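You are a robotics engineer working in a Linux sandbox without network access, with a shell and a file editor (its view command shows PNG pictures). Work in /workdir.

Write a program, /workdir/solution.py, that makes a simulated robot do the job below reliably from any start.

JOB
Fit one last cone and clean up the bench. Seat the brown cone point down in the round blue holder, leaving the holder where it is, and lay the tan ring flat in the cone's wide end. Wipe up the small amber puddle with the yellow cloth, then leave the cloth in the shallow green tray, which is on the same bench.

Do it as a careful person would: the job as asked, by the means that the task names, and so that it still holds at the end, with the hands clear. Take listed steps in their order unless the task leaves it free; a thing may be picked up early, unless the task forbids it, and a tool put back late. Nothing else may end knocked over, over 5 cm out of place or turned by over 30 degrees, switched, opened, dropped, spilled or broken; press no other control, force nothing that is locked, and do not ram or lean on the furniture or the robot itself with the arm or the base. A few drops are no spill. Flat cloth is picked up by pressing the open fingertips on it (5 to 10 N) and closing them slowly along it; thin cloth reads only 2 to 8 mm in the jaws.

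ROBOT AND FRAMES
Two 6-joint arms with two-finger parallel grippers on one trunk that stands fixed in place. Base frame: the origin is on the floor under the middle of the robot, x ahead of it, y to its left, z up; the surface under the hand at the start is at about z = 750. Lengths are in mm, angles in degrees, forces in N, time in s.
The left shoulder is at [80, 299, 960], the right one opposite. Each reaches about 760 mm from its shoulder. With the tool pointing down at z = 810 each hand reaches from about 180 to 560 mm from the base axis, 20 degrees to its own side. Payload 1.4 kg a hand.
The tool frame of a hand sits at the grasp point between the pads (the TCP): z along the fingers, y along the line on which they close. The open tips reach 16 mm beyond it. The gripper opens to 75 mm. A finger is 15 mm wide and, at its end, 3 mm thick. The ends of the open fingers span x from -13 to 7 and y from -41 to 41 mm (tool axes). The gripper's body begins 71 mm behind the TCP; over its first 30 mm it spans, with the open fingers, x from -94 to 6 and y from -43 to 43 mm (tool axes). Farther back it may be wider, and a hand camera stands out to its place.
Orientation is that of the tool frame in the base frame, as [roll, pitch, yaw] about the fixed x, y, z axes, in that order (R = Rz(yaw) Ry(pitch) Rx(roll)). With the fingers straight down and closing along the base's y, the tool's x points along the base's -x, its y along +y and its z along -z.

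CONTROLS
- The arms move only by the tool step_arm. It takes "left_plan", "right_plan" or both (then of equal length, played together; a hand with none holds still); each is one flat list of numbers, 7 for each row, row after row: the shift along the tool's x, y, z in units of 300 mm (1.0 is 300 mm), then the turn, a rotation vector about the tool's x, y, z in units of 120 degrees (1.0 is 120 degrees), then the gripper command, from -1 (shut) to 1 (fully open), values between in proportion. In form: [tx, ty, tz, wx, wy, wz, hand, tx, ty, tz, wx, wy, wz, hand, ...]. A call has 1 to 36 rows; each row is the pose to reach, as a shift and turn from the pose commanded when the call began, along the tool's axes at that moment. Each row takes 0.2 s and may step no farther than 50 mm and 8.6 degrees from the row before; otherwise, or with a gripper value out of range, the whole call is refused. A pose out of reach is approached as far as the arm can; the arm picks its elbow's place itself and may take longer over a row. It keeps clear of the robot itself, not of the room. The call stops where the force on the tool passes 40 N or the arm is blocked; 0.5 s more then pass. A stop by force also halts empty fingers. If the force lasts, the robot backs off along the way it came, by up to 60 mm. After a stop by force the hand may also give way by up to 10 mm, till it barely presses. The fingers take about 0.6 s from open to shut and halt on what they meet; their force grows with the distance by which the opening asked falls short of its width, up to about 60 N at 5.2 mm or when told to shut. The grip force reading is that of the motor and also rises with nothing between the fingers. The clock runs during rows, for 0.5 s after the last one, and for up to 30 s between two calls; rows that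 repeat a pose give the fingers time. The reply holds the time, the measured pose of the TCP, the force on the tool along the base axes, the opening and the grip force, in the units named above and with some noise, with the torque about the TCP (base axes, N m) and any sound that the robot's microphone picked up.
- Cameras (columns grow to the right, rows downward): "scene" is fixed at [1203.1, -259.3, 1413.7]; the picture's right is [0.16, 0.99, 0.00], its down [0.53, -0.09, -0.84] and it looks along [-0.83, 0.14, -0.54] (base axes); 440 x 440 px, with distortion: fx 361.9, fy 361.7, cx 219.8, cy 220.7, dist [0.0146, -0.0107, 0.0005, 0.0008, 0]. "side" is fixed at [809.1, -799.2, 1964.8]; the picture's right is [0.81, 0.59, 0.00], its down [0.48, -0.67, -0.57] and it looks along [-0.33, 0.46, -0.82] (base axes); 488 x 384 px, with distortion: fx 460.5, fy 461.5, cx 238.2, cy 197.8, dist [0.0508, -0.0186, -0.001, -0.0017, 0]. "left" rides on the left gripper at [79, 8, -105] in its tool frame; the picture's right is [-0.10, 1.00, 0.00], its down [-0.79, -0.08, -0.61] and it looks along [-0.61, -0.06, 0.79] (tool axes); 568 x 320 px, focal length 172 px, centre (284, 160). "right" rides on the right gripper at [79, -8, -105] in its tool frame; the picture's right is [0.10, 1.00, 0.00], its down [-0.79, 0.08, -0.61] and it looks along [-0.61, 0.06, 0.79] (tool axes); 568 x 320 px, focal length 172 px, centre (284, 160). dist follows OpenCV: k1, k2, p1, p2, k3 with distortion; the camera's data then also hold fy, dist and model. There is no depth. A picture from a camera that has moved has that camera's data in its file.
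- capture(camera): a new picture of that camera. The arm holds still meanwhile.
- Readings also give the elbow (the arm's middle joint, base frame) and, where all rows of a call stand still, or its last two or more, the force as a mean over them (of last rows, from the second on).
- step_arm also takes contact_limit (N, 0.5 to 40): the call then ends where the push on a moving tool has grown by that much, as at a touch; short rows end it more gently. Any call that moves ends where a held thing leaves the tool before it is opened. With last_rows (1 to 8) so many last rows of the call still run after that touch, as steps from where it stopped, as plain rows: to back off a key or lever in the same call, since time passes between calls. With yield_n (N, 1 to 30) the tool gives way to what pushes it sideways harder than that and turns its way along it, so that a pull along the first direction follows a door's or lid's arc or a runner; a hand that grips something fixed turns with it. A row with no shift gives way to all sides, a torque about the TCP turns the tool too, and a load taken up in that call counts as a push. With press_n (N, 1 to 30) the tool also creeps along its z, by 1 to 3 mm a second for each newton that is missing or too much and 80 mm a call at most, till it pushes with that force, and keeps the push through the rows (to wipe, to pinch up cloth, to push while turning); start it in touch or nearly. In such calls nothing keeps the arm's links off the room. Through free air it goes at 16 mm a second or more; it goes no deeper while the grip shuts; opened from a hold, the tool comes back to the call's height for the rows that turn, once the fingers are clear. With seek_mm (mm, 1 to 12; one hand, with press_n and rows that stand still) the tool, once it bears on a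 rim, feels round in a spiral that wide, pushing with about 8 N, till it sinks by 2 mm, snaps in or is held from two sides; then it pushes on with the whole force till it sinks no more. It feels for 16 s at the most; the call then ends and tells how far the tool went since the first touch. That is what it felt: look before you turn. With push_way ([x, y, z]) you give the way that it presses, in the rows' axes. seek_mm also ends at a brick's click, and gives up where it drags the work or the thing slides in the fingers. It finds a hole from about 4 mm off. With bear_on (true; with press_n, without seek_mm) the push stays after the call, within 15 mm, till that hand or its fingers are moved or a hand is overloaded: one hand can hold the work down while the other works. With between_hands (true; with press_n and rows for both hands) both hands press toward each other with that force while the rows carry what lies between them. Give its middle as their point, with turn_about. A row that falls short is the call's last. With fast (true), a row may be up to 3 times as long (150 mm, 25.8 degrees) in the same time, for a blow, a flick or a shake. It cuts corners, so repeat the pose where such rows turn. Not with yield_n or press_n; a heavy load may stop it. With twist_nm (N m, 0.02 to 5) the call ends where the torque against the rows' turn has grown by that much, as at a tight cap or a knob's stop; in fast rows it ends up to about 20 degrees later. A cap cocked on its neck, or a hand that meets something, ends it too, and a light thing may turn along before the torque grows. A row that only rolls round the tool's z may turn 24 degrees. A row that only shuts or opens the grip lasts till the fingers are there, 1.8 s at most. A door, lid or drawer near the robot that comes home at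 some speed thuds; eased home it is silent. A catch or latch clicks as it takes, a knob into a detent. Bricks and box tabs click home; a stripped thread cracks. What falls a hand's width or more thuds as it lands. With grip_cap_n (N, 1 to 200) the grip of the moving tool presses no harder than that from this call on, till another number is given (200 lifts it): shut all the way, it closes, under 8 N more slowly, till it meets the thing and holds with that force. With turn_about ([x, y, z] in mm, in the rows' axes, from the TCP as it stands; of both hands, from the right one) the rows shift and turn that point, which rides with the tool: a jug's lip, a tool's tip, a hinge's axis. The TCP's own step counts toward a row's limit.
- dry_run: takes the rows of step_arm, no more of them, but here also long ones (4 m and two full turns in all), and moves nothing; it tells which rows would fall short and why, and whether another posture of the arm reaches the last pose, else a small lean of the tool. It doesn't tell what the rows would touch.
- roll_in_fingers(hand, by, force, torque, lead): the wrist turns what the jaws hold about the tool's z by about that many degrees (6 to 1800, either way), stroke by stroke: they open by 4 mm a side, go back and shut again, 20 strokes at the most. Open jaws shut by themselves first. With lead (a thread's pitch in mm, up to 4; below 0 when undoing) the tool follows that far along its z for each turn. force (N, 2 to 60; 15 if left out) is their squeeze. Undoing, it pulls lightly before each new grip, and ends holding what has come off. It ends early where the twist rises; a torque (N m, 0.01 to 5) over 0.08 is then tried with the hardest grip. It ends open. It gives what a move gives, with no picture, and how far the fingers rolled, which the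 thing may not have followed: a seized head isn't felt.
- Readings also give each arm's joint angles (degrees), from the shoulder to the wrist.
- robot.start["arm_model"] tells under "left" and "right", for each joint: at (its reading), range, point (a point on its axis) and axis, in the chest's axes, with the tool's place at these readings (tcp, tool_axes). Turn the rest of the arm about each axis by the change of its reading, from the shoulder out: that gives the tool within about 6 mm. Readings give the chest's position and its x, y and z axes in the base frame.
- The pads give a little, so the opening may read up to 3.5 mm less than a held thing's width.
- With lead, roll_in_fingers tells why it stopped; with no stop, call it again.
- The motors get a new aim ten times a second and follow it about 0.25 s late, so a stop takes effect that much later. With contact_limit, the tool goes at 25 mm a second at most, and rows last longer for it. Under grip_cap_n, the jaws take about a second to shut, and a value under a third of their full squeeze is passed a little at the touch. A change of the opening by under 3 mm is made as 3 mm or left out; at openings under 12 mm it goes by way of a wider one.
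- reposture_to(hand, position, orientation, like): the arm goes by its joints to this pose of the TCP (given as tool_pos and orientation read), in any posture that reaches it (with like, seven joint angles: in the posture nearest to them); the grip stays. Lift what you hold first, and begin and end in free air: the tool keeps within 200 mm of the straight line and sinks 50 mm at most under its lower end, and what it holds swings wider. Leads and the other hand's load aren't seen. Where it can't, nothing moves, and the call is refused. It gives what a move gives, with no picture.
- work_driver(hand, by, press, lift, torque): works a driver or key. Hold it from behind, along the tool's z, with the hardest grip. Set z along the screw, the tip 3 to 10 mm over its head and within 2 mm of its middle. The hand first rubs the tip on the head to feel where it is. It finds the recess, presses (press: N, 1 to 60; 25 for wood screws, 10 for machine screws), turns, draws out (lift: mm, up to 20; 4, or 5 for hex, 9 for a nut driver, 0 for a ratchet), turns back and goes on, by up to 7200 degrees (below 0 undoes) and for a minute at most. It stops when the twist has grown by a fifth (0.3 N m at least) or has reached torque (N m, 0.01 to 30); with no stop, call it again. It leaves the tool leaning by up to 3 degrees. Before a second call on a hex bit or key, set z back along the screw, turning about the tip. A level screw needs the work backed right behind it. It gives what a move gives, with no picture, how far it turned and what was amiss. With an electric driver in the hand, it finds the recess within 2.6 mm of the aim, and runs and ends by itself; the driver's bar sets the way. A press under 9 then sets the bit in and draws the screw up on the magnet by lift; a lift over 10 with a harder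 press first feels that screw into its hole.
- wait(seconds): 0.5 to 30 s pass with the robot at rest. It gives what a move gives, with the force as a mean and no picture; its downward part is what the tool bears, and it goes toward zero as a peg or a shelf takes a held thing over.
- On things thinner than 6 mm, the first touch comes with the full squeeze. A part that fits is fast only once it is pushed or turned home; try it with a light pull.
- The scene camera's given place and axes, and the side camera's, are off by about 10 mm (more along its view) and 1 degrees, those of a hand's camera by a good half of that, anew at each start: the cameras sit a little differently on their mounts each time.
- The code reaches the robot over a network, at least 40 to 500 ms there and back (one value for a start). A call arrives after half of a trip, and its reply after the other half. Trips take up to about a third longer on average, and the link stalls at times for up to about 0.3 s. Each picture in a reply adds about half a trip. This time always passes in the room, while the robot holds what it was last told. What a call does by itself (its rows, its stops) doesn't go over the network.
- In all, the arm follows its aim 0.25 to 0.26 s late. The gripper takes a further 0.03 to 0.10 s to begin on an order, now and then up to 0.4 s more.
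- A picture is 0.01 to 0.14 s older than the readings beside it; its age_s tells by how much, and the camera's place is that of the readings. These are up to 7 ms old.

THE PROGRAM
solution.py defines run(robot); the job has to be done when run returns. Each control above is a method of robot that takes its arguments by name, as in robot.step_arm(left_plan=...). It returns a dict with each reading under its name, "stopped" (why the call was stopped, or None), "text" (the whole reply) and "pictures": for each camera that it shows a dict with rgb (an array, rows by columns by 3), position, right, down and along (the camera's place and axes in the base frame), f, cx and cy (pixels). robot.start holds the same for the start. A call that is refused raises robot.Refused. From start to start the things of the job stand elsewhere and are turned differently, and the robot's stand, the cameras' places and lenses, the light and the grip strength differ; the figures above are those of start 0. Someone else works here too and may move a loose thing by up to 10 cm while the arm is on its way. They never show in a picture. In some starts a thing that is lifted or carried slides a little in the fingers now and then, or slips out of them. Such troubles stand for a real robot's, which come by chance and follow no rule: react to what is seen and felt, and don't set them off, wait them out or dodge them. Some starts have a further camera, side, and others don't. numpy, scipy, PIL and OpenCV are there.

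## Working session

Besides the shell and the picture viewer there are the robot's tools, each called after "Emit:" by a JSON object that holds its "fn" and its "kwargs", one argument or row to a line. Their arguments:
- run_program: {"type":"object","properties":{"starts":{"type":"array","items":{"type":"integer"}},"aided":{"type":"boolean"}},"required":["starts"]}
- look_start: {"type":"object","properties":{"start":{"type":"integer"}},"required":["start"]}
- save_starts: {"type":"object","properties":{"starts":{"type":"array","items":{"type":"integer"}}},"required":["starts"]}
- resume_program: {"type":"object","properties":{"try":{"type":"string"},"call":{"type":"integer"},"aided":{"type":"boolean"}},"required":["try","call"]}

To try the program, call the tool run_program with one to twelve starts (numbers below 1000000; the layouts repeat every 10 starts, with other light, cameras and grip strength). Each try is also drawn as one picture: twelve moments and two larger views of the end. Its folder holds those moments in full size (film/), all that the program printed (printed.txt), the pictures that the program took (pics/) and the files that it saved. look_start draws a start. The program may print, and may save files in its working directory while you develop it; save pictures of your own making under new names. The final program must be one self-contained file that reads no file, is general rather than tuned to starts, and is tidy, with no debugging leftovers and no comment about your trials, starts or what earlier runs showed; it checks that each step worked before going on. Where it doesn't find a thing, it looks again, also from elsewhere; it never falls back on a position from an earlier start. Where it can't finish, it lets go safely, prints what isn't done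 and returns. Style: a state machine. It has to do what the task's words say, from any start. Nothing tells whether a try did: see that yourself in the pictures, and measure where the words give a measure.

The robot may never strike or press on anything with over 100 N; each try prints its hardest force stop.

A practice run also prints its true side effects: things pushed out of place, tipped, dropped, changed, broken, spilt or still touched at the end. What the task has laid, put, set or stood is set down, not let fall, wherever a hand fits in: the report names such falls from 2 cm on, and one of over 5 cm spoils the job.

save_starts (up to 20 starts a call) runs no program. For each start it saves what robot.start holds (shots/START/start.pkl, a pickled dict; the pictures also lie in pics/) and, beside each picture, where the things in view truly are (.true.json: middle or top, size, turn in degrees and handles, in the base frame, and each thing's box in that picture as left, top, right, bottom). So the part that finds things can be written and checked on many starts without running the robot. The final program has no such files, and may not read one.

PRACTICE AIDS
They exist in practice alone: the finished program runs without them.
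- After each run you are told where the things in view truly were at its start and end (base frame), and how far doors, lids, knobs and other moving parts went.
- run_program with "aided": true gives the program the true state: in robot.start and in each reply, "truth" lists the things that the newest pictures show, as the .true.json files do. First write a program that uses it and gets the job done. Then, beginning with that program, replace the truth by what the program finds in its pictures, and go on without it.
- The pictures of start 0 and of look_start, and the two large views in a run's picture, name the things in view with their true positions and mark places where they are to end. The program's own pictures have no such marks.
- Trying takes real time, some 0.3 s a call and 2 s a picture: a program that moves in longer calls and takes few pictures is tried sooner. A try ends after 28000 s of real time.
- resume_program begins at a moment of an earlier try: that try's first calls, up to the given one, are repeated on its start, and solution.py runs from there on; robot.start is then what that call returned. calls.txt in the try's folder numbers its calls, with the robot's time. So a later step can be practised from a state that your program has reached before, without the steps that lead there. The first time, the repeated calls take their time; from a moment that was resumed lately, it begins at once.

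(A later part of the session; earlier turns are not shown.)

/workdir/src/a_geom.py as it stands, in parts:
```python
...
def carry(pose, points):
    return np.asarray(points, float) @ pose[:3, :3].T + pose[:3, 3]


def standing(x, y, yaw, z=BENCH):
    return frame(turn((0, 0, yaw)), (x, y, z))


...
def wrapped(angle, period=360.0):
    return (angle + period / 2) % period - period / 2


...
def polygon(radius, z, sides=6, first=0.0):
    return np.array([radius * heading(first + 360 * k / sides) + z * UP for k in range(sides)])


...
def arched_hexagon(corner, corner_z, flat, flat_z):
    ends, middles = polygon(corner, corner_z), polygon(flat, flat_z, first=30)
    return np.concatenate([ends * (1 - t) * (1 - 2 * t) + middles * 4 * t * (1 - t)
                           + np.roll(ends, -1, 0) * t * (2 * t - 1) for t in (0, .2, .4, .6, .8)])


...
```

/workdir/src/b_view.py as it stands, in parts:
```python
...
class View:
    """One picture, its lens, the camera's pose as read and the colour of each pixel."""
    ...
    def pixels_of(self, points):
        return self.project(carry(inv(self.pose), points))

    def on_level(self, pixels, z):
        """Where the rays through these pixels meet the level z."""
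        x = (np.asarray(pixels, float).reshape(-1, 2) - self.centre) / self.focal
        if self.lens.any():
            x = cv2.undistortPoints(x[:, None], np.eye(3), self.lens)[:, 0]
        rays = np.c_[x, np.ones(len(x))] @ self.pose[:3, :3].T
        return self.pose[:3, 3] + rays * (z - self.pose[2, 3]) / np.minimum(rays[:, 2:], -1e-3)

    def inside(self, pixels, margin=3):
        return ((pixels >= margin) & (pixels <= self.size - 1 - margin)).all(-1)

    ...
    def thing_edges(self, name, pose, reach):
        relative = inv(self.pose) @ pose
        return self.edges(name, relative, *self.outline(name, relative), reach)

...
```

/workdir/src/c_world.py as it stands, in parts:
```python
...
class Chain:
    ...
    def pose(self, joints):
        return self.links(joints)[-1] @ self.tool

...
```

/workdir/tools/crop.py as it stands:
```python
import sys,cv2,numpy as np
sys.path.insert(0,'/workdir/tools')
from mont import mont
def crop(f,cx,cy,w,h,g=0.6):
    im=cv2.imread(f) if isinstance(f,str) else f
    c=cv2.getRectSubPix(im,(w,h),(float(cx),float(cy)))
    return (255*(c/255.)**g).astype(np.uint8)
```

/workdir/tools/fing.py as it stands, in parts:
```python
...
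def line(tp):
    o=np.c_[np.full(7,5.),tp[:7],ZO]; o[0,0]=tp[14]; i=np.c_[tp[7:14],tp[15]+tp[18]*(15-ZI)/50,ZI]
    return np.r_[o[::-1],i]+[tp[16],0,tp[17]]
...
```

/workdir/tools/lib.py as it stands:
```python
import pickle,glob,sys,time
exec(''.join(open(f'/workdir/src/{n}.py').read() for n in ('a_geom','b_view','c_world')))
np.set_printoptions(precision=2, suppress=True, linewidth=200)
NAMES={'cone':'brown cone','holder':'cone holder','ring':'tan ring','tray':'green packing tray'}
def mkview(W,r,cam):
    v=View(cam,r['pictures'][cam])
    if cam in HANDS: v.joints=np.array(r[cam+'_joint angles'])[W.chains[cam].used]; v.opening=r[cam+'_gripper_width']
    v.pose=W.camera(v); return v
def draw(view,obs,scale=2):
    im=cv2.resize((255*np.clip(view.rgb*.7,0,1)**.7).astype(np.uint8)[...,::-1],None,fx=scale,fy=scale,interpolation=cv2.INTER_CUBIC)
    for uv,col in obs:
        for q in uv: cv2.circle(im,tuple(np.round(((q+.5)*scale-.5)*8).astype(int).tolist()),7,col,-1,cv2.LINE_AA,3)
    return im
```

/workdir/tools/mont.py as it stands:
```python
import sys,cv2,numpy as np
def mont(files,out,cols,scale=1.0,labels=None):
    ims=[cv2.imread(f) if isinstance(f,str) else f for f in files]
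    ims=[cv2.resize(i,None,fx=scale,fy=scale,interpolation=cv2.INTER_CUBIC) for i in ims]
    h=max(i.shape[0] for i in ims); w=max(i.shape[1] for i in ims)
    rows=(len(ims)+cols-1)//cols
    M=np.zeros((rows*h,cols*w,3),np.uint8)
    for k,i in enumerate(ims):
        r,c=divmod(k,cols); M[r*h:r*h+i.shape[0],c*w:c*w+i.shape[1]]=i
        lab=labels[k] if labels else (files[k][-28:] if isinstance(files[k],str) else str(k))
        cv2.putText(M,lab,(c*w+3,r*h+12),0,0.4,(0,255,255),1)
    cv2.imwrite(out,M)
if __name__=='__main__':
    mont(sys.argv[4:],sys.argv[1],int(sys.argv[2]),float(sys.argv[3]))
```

```bash
cd /workdir; cat tools/calib2.py | head -60; cat > tools/ringz.py <<'E'
import sys; sys.path.insert(0,'tools')
from lib import *
from mont import mont
p,objs,use=pickle.load(open('view/cal2.pkl','rb'))
print(p); print(type(objs), len(use), use[0].keys())
E
python3 tools/ringz.py; python3 - <<'E'
import pickle
log=pickle.load(open('/workdir/runs/003_start0/log.pkl','rb'))
print(log[0][1]['truthall']['tan ring'], log[0][1]['truthall']['green packing tray'])
print([(i,t) for i,(t,r) in enumerate(log) if t=='cap'])
E
```

```text
import sys; sys.path.insert(0,'tools')
from calib1 import *
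data=pickle.load(open('view/cal1.pkl','rb'))
logs={st:pickle.load(open(f'runs/003_start{st}/log.pkl','rb')) for st in range(10)}
for d in data: d['v']=View(logs[d['st']][d['i']][1]['pictures']['left'])
objs={st:truth_poses(logs[st][0][1]['truthall']) for st in range(10)}
p=dict(SH); keys=[k for k in p if k not in('cH','hH')]+['bias','cu','cv']; p['bias']=0;p['cu']=0;p['cv']=0
from scipy.sparse import lil_matrix
for it in range(4):
    S=shapes(p)
    for d in data: d['meas']=measure(d['v'],d['C'],objs[d['st']],S,3)
    use=[d for d in data if len(d['meas'])>=3]
    # Gauss-Newton with Schur-free dense solve
    nG=len(keys)+10*9; nU=nG+6*len(use); H=np.zeros((nU,nU)); g=np.zeros(nU); allr=[]
    def rr(d,C,obj,S,p):
        v=d['v']; c0=v.c.copy(); v.c=c0+[p['cu'],p['cv']]
        r=resid(v,C,obj,S,d['meas'])+p['bias']; v.c=c0; return r
    Sk={k:shapes({**p,k:p[k]+.01}) for k in keys}
    def mod(o,x):
        o=dict(o)
        for j,k in enumerate(NAMES): o[k]=o[k]@X6([x[3*j],x[3*j+1],0,0,0,x[3*j+2]])
        o['socket']=o['holder']; return o
    for n,d in enumerate(use):
        o=objs[d['st']]; r=rr(d,d['C'],o,S,p); J=[];idx=[]
        for j,k in enumerate(keys): J.append((rr(d,d['C'],o,Sk[k],{**p,k:p[k]+.01})-r)/.01); idx.append(j)
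        for j in range(9): J.append((rr(d,d['C'],mod(o,np.eye(9)[j]*.01),S,p)-r)/.01); idx.append(len(keys)+9*d['st']+j)
        for j in range(6): J.append((rr(d,d['C']@X6(np.eye(6)[j]*.01),o,S,p)-r)/.01); idx.append(nG+6*n+j)
        J=np.array(J).T; w=1/(1+(r/.4)**2)/.3**2/10; H[np.ix_(idx,idx)]+=J.T@(J*w[:,None]); g[idx]+=J.T@(w*r); allr.append(r)
    for st in range(10):
        t=truth_poses(logs[st][0][1]['truthall'])
        for j,k in enumerate(NAMES):
            e=V6(inv(t[k])@objs[st][k])[[0,1,5]]; ii=len(keys)+9*st+3*j+np.arange(3); w=1/(.05 if k=='holder' else .3)**2; H[ii,ii]+=w; g[ii]+=w*e
    H[np.diag_indices(nU)]+=1e-3
    x=-np.linalg.solve(H,g)
    for j,k in enumerate(keys): p[k]+=x[j]
    for st in range(10): objs[st]=mod(objs[st],x[len(keys)+9*st:][:9])
    for n,d in enumerate(use): d['C']=d['C']@X6(x[nG+6*n:][:6])
    allr=np.concatenate(allr); print(np.sqrt((allr**2).mean()),np.median(np.abs(allr)),{k:round(float(v),2) for k,v in p.items()})
S=shapes(p); ims=[]
for d in data:
    if (d['st'],d['i']) in[(0,23),(4,25),(0,33),(4,33),(6,13),(9,27)]:
        v=d['v']; v.c=v.c+[p['cu'],p['cv']]; obs=[]
        for k,s,e in d['meas']: obs+=[(v.proj(ap(inv(d['C'])@objs[d['st']][k],pts(S[k][0],s))),(0,0,255)),(e,(0,255,0))]
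        ims.append(draw(v,obs,3)[:600,400:1300])
mont(ims,'view/a.png',2)
pickle.dump((p,objs,[{k:d[k] for k in('st','i','C','sd')} for d in use]),open('view/cal2.pkl','wb'))
{'cR': np.float64(40.545578230857714), 'cH': 99.0, 'c0': np.float64(2.120929888688624), 'hR': np.float64(40.28233263375369), 'hB': np.float64(7.252262615129424), 'hr': np.float64(27.710810201043873), 'hH': 52.0, 'hs': np.float64(21.633042263442796), 'rR': np.float64(34.436072110826956), 'rH': np.float64(12.973894067956262), 'rm': np.float64(29.07176824082296), 'rmH': np.float64(16.05314541480952), 'rb': np.float64(28.946358667765338), 'bias': np.float64(-0.3828996578923127), 'cu': np.float64(0.3070174288771566), 'cv': np.float64(0.03765339941265297)}
<class 'dict'> 183 dict_keys(['st', 'i', 'C', 'sd'])
{'name': 'tan ring', 'centre': [324.0, 383.0, 758.0], 'size': [67.0, 58.0, 16.0], 'yaw': 141.0, 'tilt': 0, 'foot_top_z': [750.0, 766.0]} {'name': 'green packing tray', 'centre': [404.0, -357.0, 775.0], 'size': [250.0, 300.0, 50.0], 'yaw': 60.0, 'tilt': 0, 'foot_top_z': [750.0, 800.0]}
[(3, 'cap'), (5, 'cap'), (7, 'cap'), (9, 'cap'), (11, 'cap'), (13, 'cap'), (15, 'cap'), (17, 'cap'), (19, 'cap'), (21, 'cap'), (23, 'cap'), (25, 'cap'), (27, 'cap'), (29, 'cap'), (31, 'cap'), (33, 'cap'), (35, 'cap'), (37, 'cap'), (39, 'cap'), (41, 'cap'), (43, 'cap'), (45, 'cap'), (47, 'cap'), (49, 'cap'), (50, 'cap')]
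```

```bash
cd /workdir; cat > tools/ringz.py <<'E'
import sys; sys.path.insert(0,'tools')
from lib import *
from mont import mont
from crop import crop
p,objs,use=pickle.load(open('view/cal2.pkl','rb'))
ims=[]
for st in (0,4,6):
    log=pickle.load(open(f'runs/003_start{st}/log.pkl','rb'))
    for d in use:
        if d['st']!=st or d['i'] not in (29,31,33,23): continue
        r=log[d['i']][1]; v=View('left',r['pictures']['left']); v.pose=d['C']
        P=objs[st]['ring']; c=v.pixels_of(P[None,:3,3]+[0,0,8])[0]
        dist=norm(P[:3,3]-v.pose[:3,3]); w=int(172*110/dist)
        im=crop(r['pictures']['left']['rgb'][...,::-1].copy(),c[0],c[1],w,w)
        ims.append(cv2.resize(im,(380,380),interpolation=cv2.INTER_CUBIC))
mont(ims,'view/a.png',4)
E
python3 tools/ringz.py
```

```text
(no output)
```

View /workdir/view/a.png

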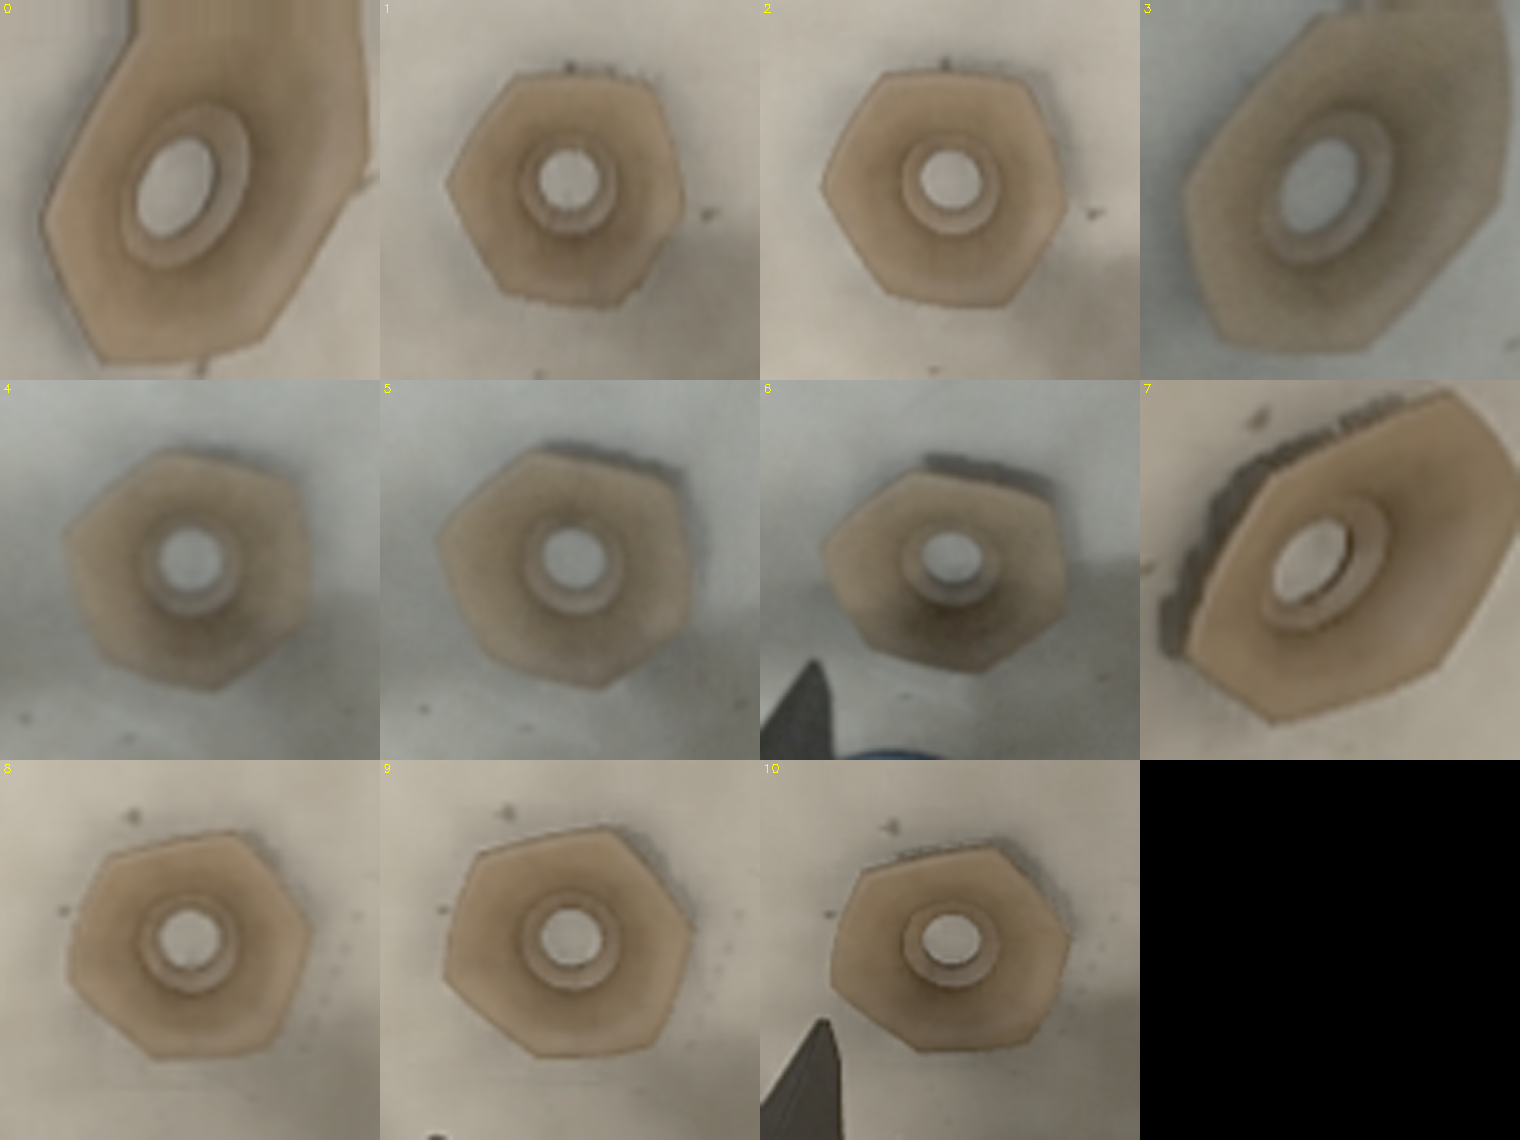

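```bash
cd /workdir; cat > tools/ringcal.py <<'E'
import sys; sys.path.insert(0,'tools')
from lib import *
from mont import mont
from scipy.optimize import least_squares
p,objs,use=pickle.load(open('view/cal2.pkl','rb'))
V=[]
for st in range(10):
    log=pickle.load(open(f'runs/003_start{st}/log.pkl','rb'))
    for d in use:
        if d['st']!=st: continue
        v=View('left',log[d['i']][1]['pictures']['left']); v.pose=d['C']; v.centre=v.centre+[.3,0]
        P=objs[st]['ring']; c=v.pixels_of(P[None,:3,3]+[0,0,8])
        if v.inside(c,25).all(): V.append((st,d['i'],v))
print(len(V))
def hull_dist(v,P,part,pix):
    q=v.pixels_of(carry(P,part)); h=cv2.convexHull(q.astype(np.float32),returnPoints=False)[:,0]; q=q[h]
    s=np.roll(q,-1,0)-q; n=s[:,::-1]*(1,-1)/np.maximum(norm(s,axis=1),1e-9)[:,None]; n*=np.sign(((q-q.mean(0))*n).sum(1))[:,None]
    return ((pix[:,None]-q[None])*n[None]).sum(2).max(1)
def part(x): return np.r_[arched_hexagon(*x[:4]),polygon(x[4],0)]
x=np.array([33.5,13,29,16,27,0.])
for it in range(3):
    SHAPES['ring']=Shape([part(x)],60,0.)
    E=[v.thing_edges('ring',objs[st]['ring'],3) for st,i,v in V]
    def f(x,raw=False):
        o=[hull_dist(v,objs[st]['ring'],part(x),e.pixels)+x[5] for (st,i,v),e in zip(V,E) if len(e.pixels)>20]
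        return o if raw else np.concatenate(o)
    r=least_squares(f,x,loss='cauchy',f_scale=.3,diff_step=None); x=r.x; print(x,np.median(np.abs(r.fun)),len(r.fun))
ims=[]
for (st,i,v),e in list(zip(V,E))[::7][:20]:
    P=objs[st]['ring']; c=v.pixels_of(P[None,:3,3]+[0,0,8])[0]
    im=draw(v,[(e.pixels,(0,255,0)),(v.pixels_of(carry(P,e.points)),(0,0,255))],4)
    ims.append(cv2.getRectSubPix(im,(300,300),(float(c[0]*4),float(c[1]*4))))
mont(ims,'view/a.png',5)
E
python3 tools/ringcal.py
```

```text
161
[32.82 14.15 29.52 14.42 23.9   0.13] 0.3727519514119772 11708
[32.78 14.17 29.53 14.41 24.01  0.13] 0.37628976090982147 11563
[32.78 14.19 29.53 14.4  24.    0.13] 0.3757409331956602 11550
```

View /workdir/view/a.png

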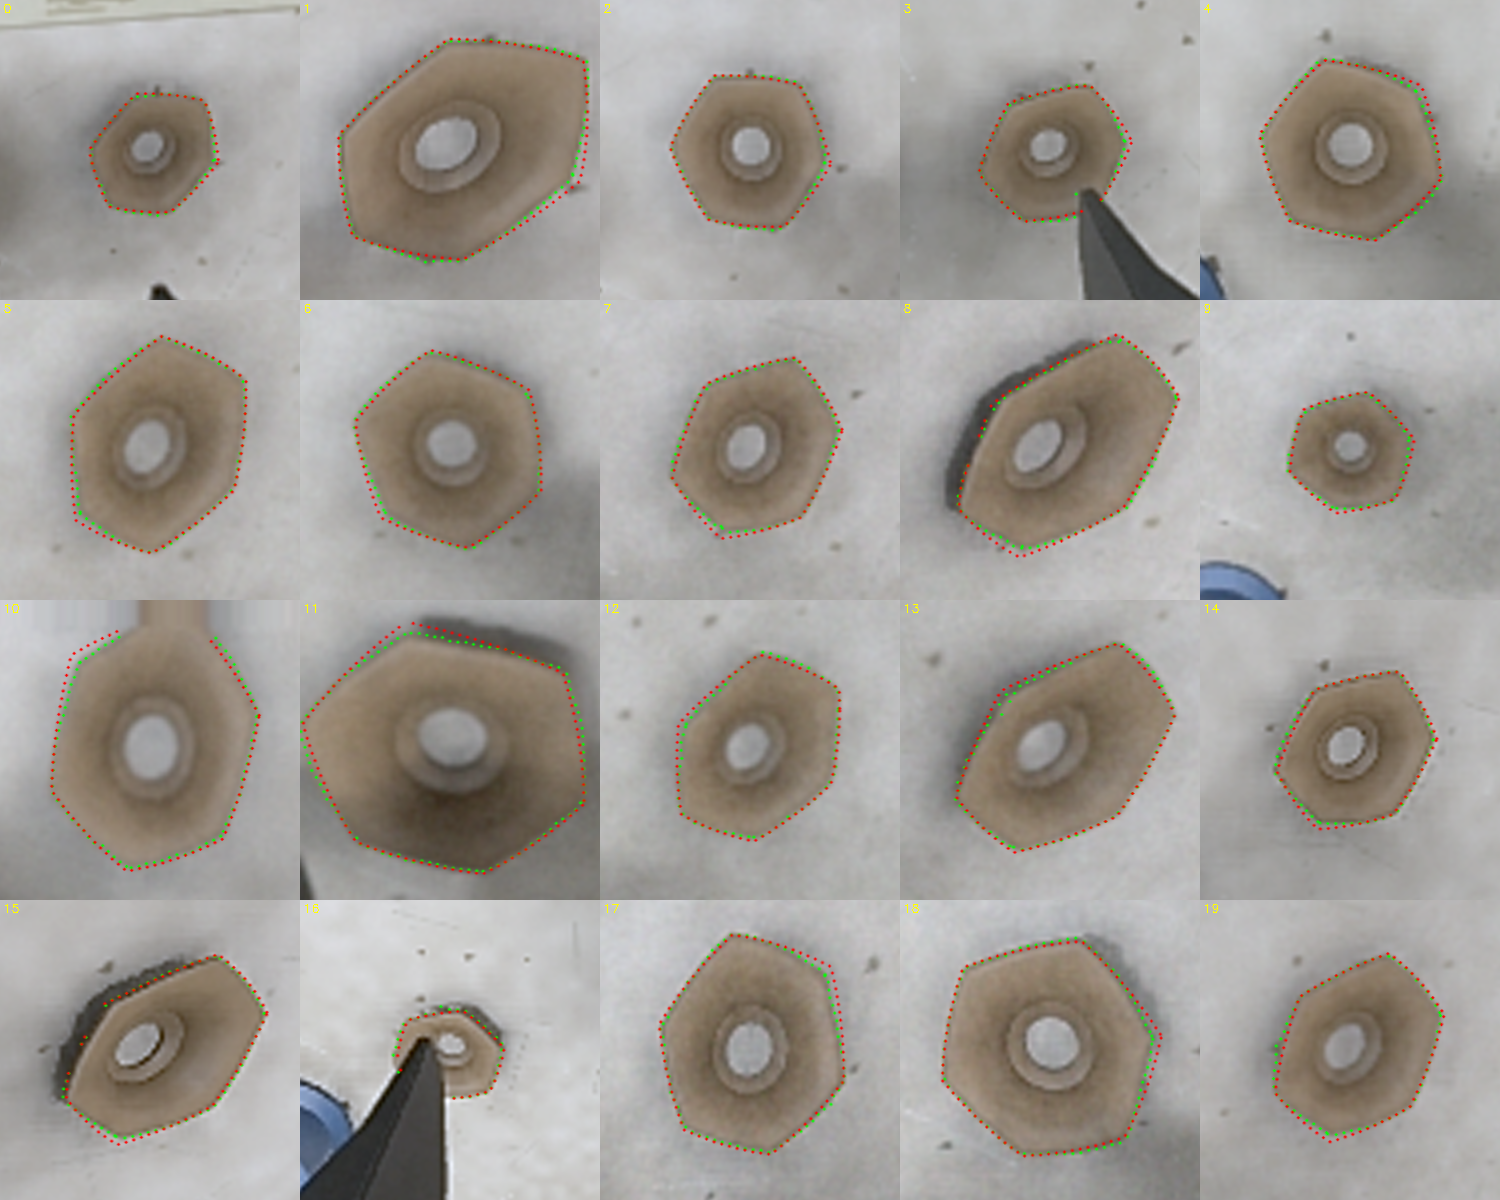

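```bash
cd /workdir; cat > tools/ringshape.py <<'E'
import sys; sys.path.insert(0,'tools')
from lib import *
import matplotlib; matplotlib.use('Agg'); import matplotlib.pyplot as plt
p,objs,use=pickle.load(open('view/cal2.pkl','rb'))
fig,ax=plt.subplots(3,1,figsize=(16,12))
SHAPES['ring']=Shape([np.r_[arched_hexagon(32.8,14.2,29.5,14.4),polygon(24,0)]],60,0.)
for st in range(10):
    log=pickle.load(open(f'runs/003_start{st}/log.pkl','rb'))
    for d in use:
        if d['st']!=st: continue
        v=View('left',log[d['i']][1]['pictures']['left']); v.pose=d['C']; v.centre=v.centre+[.3,0]
        for k,(n,z) in enumerate((('ring',14.3),('cone',99))):
            P=objs[st][n]; c=carry(inv(P),v.pose[:3,3]); off=np.degrees(np.arctan2(norm(c[:2]),c[2]-z))
            if off>22 or c[2]-z>260: continue
            e=v.thing_edges(n,P,4)
            if len(e.pixels)<20: continue
            q=carry(inv(P),v.on_level(e.pixels,750+z)); a=np.degrees(np.arctan2(q[:,1],q[:,0])); r=norm(q[:,:2],axis=1)
            ax[k].plot(a,r,'.',ms=2)
            if k==0: ax[2].plot(a,r*np.cos(np.radians(wrapped(a-30,60))),'.',ms=2)
for a in ax: a.grid(); a.set_xticks(range(-180,181,30))
plt.tight_layout(); plt.savefig('view/a.png',dpi=80)
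E
python3 tools/ringshape.py
```

```text
Traceback (most recent call last):
  File "/workdir/tools/ringshape.py", line 3, in <module>
    import matplotlib; matplotlib.use('Agg'); import matplotlib.pyplot as plt
    ^^^^^^^^^^^^^^^^^
ModuleNotFoundError: No module named 'matplotlib'
```

View /workdir/view/a.png

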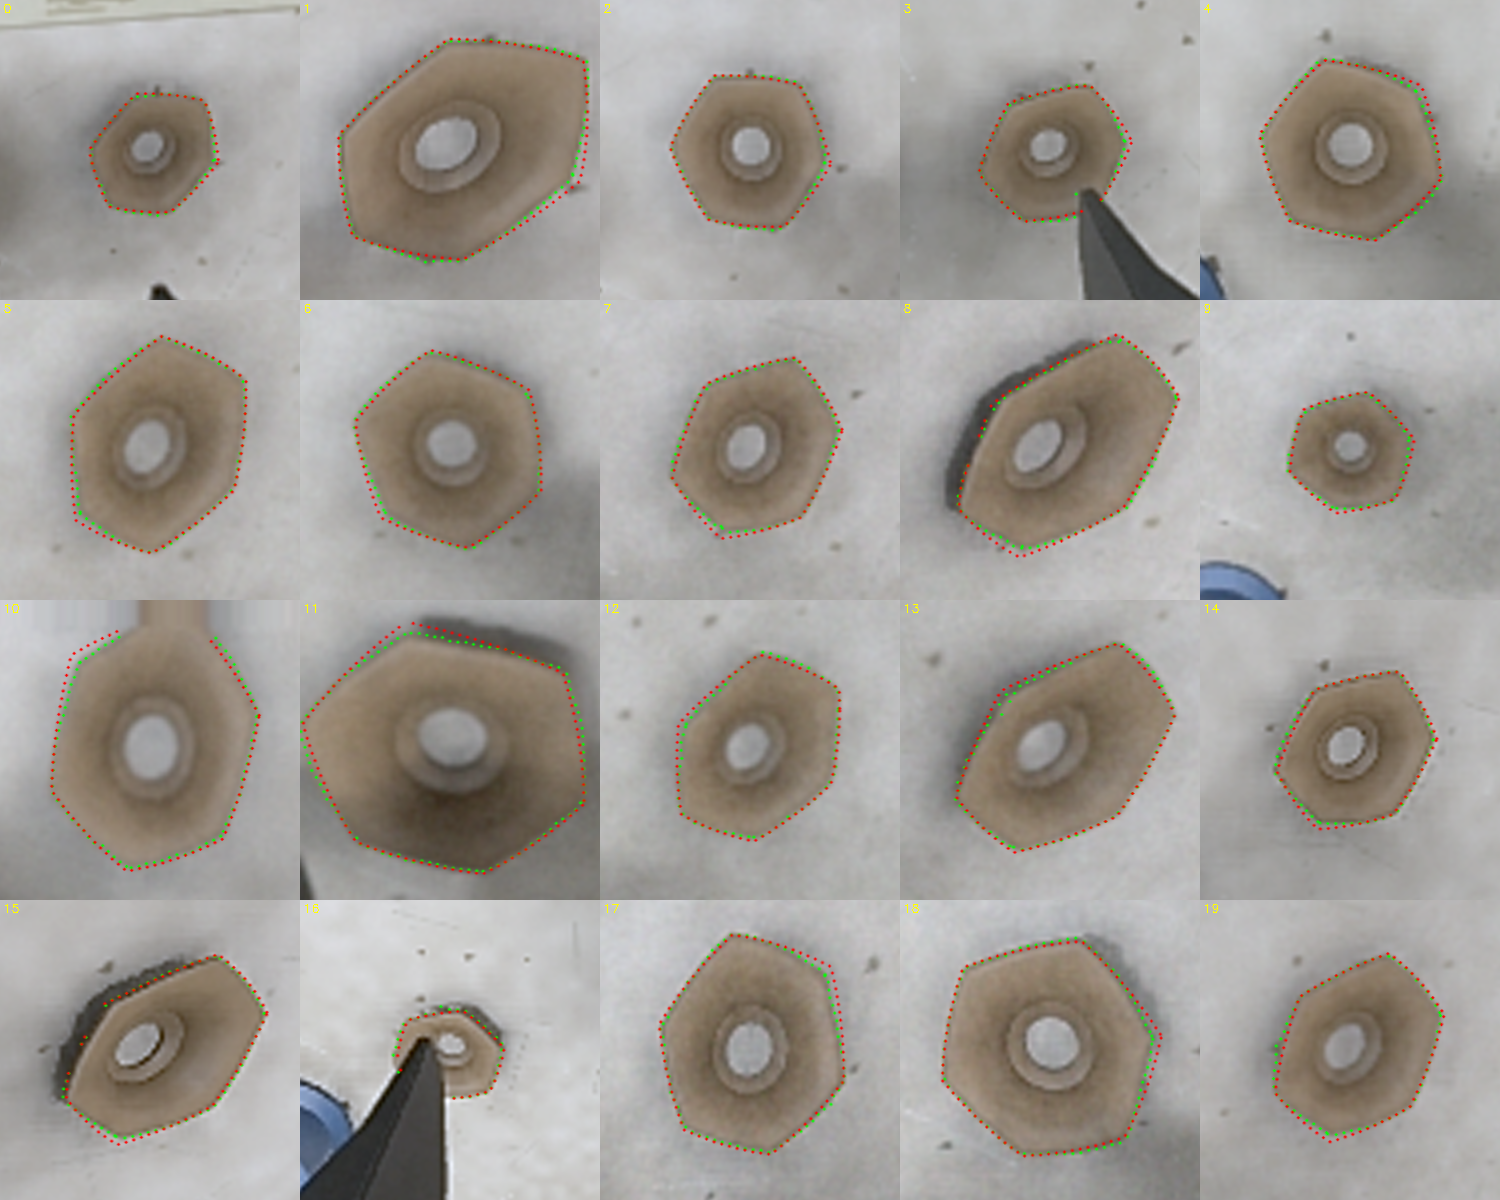

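```bash
cd /workdir; cat > tools/plot.py <<'E'
import cv2,numpy as np
COL=[(200,0,0),(0,150,0),(0,0,220),(0,160,200),(200,0,200),(200,160,0),(0,0,0),(100,100,100),(0,90,160),(120,0,90)]
def plot(series,xr,yr,xs,ys,size=(1300,330),line=False):
    im=np.full((size[1],size[0],3),255,np.uint8)
    X=lambda x:(40+(np.asarray(x)-xr[0])/(xr[1]-xr[0])*(size[0]-50)).astype(int); Y=lambda y:(size[1]-20-(np.asarray(y)-yr[0])/(yr[1]-yr[0])*(size[1]-30)).astype(int)
    for x in np.arange(xr[0],xr[1]+1e-9,xs): cv2.line(im,(int(X(x)),0),(int(X(x)),size[1]-20),(220,)*3); cv2.putText(im,f'{x:g}',(int(X(x))-10,size[1]-5),0,.4,(0,0,0))
    for y in np.arange(yr[0],yr[1]+1e-9,ys): cv2.line(im,(40,int(Y(y))),(size[0],int(Y(y))),(220,)*3); cv2.putText(im,f'{y:g}',(2,int(Y(y))+4),0,.4,(0,0,0))
    for k,(x,y) in enumerate(series):
        P=np.c_[X(x),Y(y)]
        if line: cv2.polylines(im,[P.astype(np.int32)],False,COL[k%10])
        for p in P: cv2.circle(im,tuple(p.tolist()),1,COL[k%10],-1)
    return im
E
python3 - <<'E'
s=open('/workdir/tools/ringshape.py').read()
s=s.replace("import matplotlib; matplotlib.use('Agg'); import matplotlib.pyplot as plt","from plot import plot").replace("fig,ax=plt.subplots(3,1,figsize=(16,12))","S=[[],[],[]]")
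s=s.replace("ax[k].plot(a,r,'.',ms=2)","S[k].append((a,r))").replace("ax[2].plot(a,r*np.cos(np.radians(wrapped(a-30,60))),'.',ms=2)","S[2].append((a,r*np.cos(np.radians(wrapped(a-30,60)))))")
s=s[:s.index("for a in ax")]+"cv2.imwrite('view/a.png',np.vstack([plot(S[0],(-180,180),(26,36),30,1),plot(S[1],(-180,180),(33,43),30,1),plot(S[2],(-180,180),(25,32),30,1)]))\n"
open('/workdir/tools/ringshape.py','w').write(s)
E
python3 tools/ringshape.py
```

```text
(no output)
```

View /workdir/view/a.png

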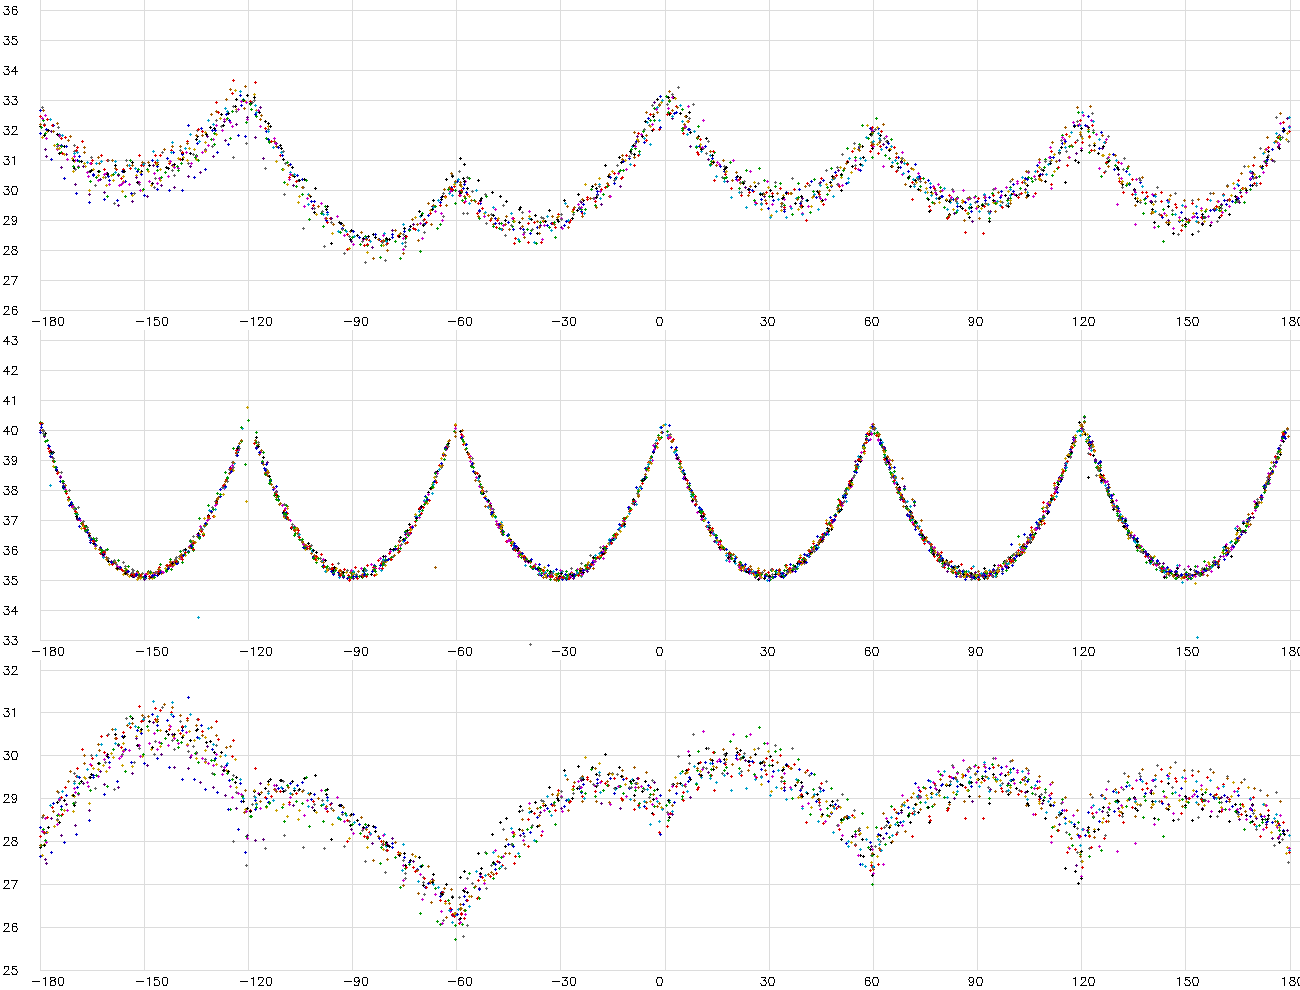

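```bash
cd /workdir; cat > tools/ringcal.py <<'E'
import sys; sys.path.insert(0,'tools')
from lib import *
from mont import mont
from scipy.optimize import least_squares
p,objs,use=pickle.load(open('view/cal2.pkl','rb'))
V=[]
for st in range(10):
    log=pickle.load(open(f'runs/003_start{st}/log.pkl','rb'))
    for d in use:
        if d['st']!=st: continue
        v=View('left',log[d['i']][1]['pictures']['left']); v.pose=d['C']; v.centre=v.centre+[.3,0]
        P=objs[st]['ring']; c=v.pixels_of(P[None,:3,3]+[0,0,8])
        if v.inside(c,25).all(): V.append((st,d['i'],v))
print(len(V))
def hull_dist(v,P,part,pix):
    q=v.pixels_of(carry(P,part)); h=cv2.convexHull(q.astype(np.float32),returnPoints=False)[:,0]; q=q[h]
    s=np.roll(q,-1,0)-q; n=s[:,::-1]*(1,-1)/np.maximum(norm(s,axis=1),1e-9)[:,None]; n*=np.sign(((q-q.mean(0))*n).sum(1))[:,None]
    return ((pix[:,None]-q[None])*n[None]).sum(2).max(1)
def part(x):
    ends=polygon(1,0)*x[0:6,None]+UP*x[6:12,None]; mids=polygon(1,0,first=30)*x[12:18,None]+UP*x[18:24,None]
    top=np.concatenate([ends * (1 - t) * (1 - 2 * t) + mids * 4 * t * (1 - t)+ np.roll(ends, -1, 0) * t * (2 * t - 1) for t in (0, .2, .4, .6, .8)])
    return np.r_[top,polygon(x[24],0,24)]
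x=np.r_[[32.5]*6,[14.]*6,[29.5]*6,[14.]*6,22,0.1,np.zeros(30)]
def pose(x,st): return objs[st]['ring']@standing(*x[26+3*st:29+3*st],z=0)
for it in range(3):
    SHAPES['ring']=Shape([part(x)],60,0.)
    E=[v.thing_edges('ring',pose(x,st),3) for st,i,v in V]
    def f(x,raw=False):
        pt=part(x)
        o=[hull_dist(v,pose(x,st),pt,e.pixels)+x[25] for (st,i,v),e in zip(V,E) if len(e.pixels)>20]
        return o if raw else np.concatenate(o+[x[26:]*1.])
    r=least_squares(f,x,loss='cauchy',f_scale=.3,diff_step=None,max_nfev=12); x=r.x; print(x[:24].reshape(4,6),x[24:26],np.median(np.abs(r.fun)),len(r.fun))
print(x[26:].reshape(-1,3))
ims=[]
for (st,i,v),e in list(zip(V,E))[::7][:20]:
    P=pose(x,st); c=v.pixels_of(P[None,:3,3]+[0,0,8])[0]
    im=draw(v,[(e.pixels,(0,255,0)),(v.pixels_of(carry(P,e.points)),(0,0,255))],4)
    ims.append(cv2.getRectSubPix(im,(300,300),(float(c[0]*4),float(c[1]*4))))
mont(ims,'view/a.png',5)
E
python3 tools/ringcal.py
```

```text
161
[[33.72 32.11 32.34 32.19 33.69 30.61]
 [14.86 14.48 14.27 14.23 14.28 14.28]
 [30.04 29.46 29.   30.46 28.67 29.35]
 [14.93 14.32 14.49 14.16 14.65 14.78]] [21.3   0.09] 0.16682896609331055 11495
[[33.67 32.06 32.31 32.2  33.72 30.61]
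 [14.85 14.46 14.23 14.23 14.24 14.25]
 [29.98 29.4  29.   30.51 28.74 29.36]
 [14.94 14.33 14.46 14.16 14.65 14.77]] [21.34  0.09] 0.1681310009646715 11511
[[33.67 32.06 32.3  32.19 33.72 30.62]
 [14.85 14.46 14.24 14.23 14.25 14.24]
 [29.98 29.39 28.99 30.5  28.74 29.37]
 [14.94 14.33 14.46 14.17 14.65 14.78]] [21.33  0.09] 0.16837236976466702 11512
[[-0.2   0.3   0.15]
 [-0.03  0.12  0.3 ]
 [-0.33  0.12  0.62]
 [-0.32  0.16  0.32]
 [-0.09  0.19  0.73]
 [-0.35  0.12  0.24]
 [-0.62  0.05 -0.03]
 [-0.29  0.08 -0.04]
 [-0.58  0.19  0.41]
 [-0.05  0.13 -0.16]]
```

```bash
cd /workdir; python3 tools/mont.py view/a.png 2 1.4 runs/003_start{0,3,6}/pics/057_right.png runs/003_start{0,3,6}/pics/052_right.png
```

```text
(no output)
```

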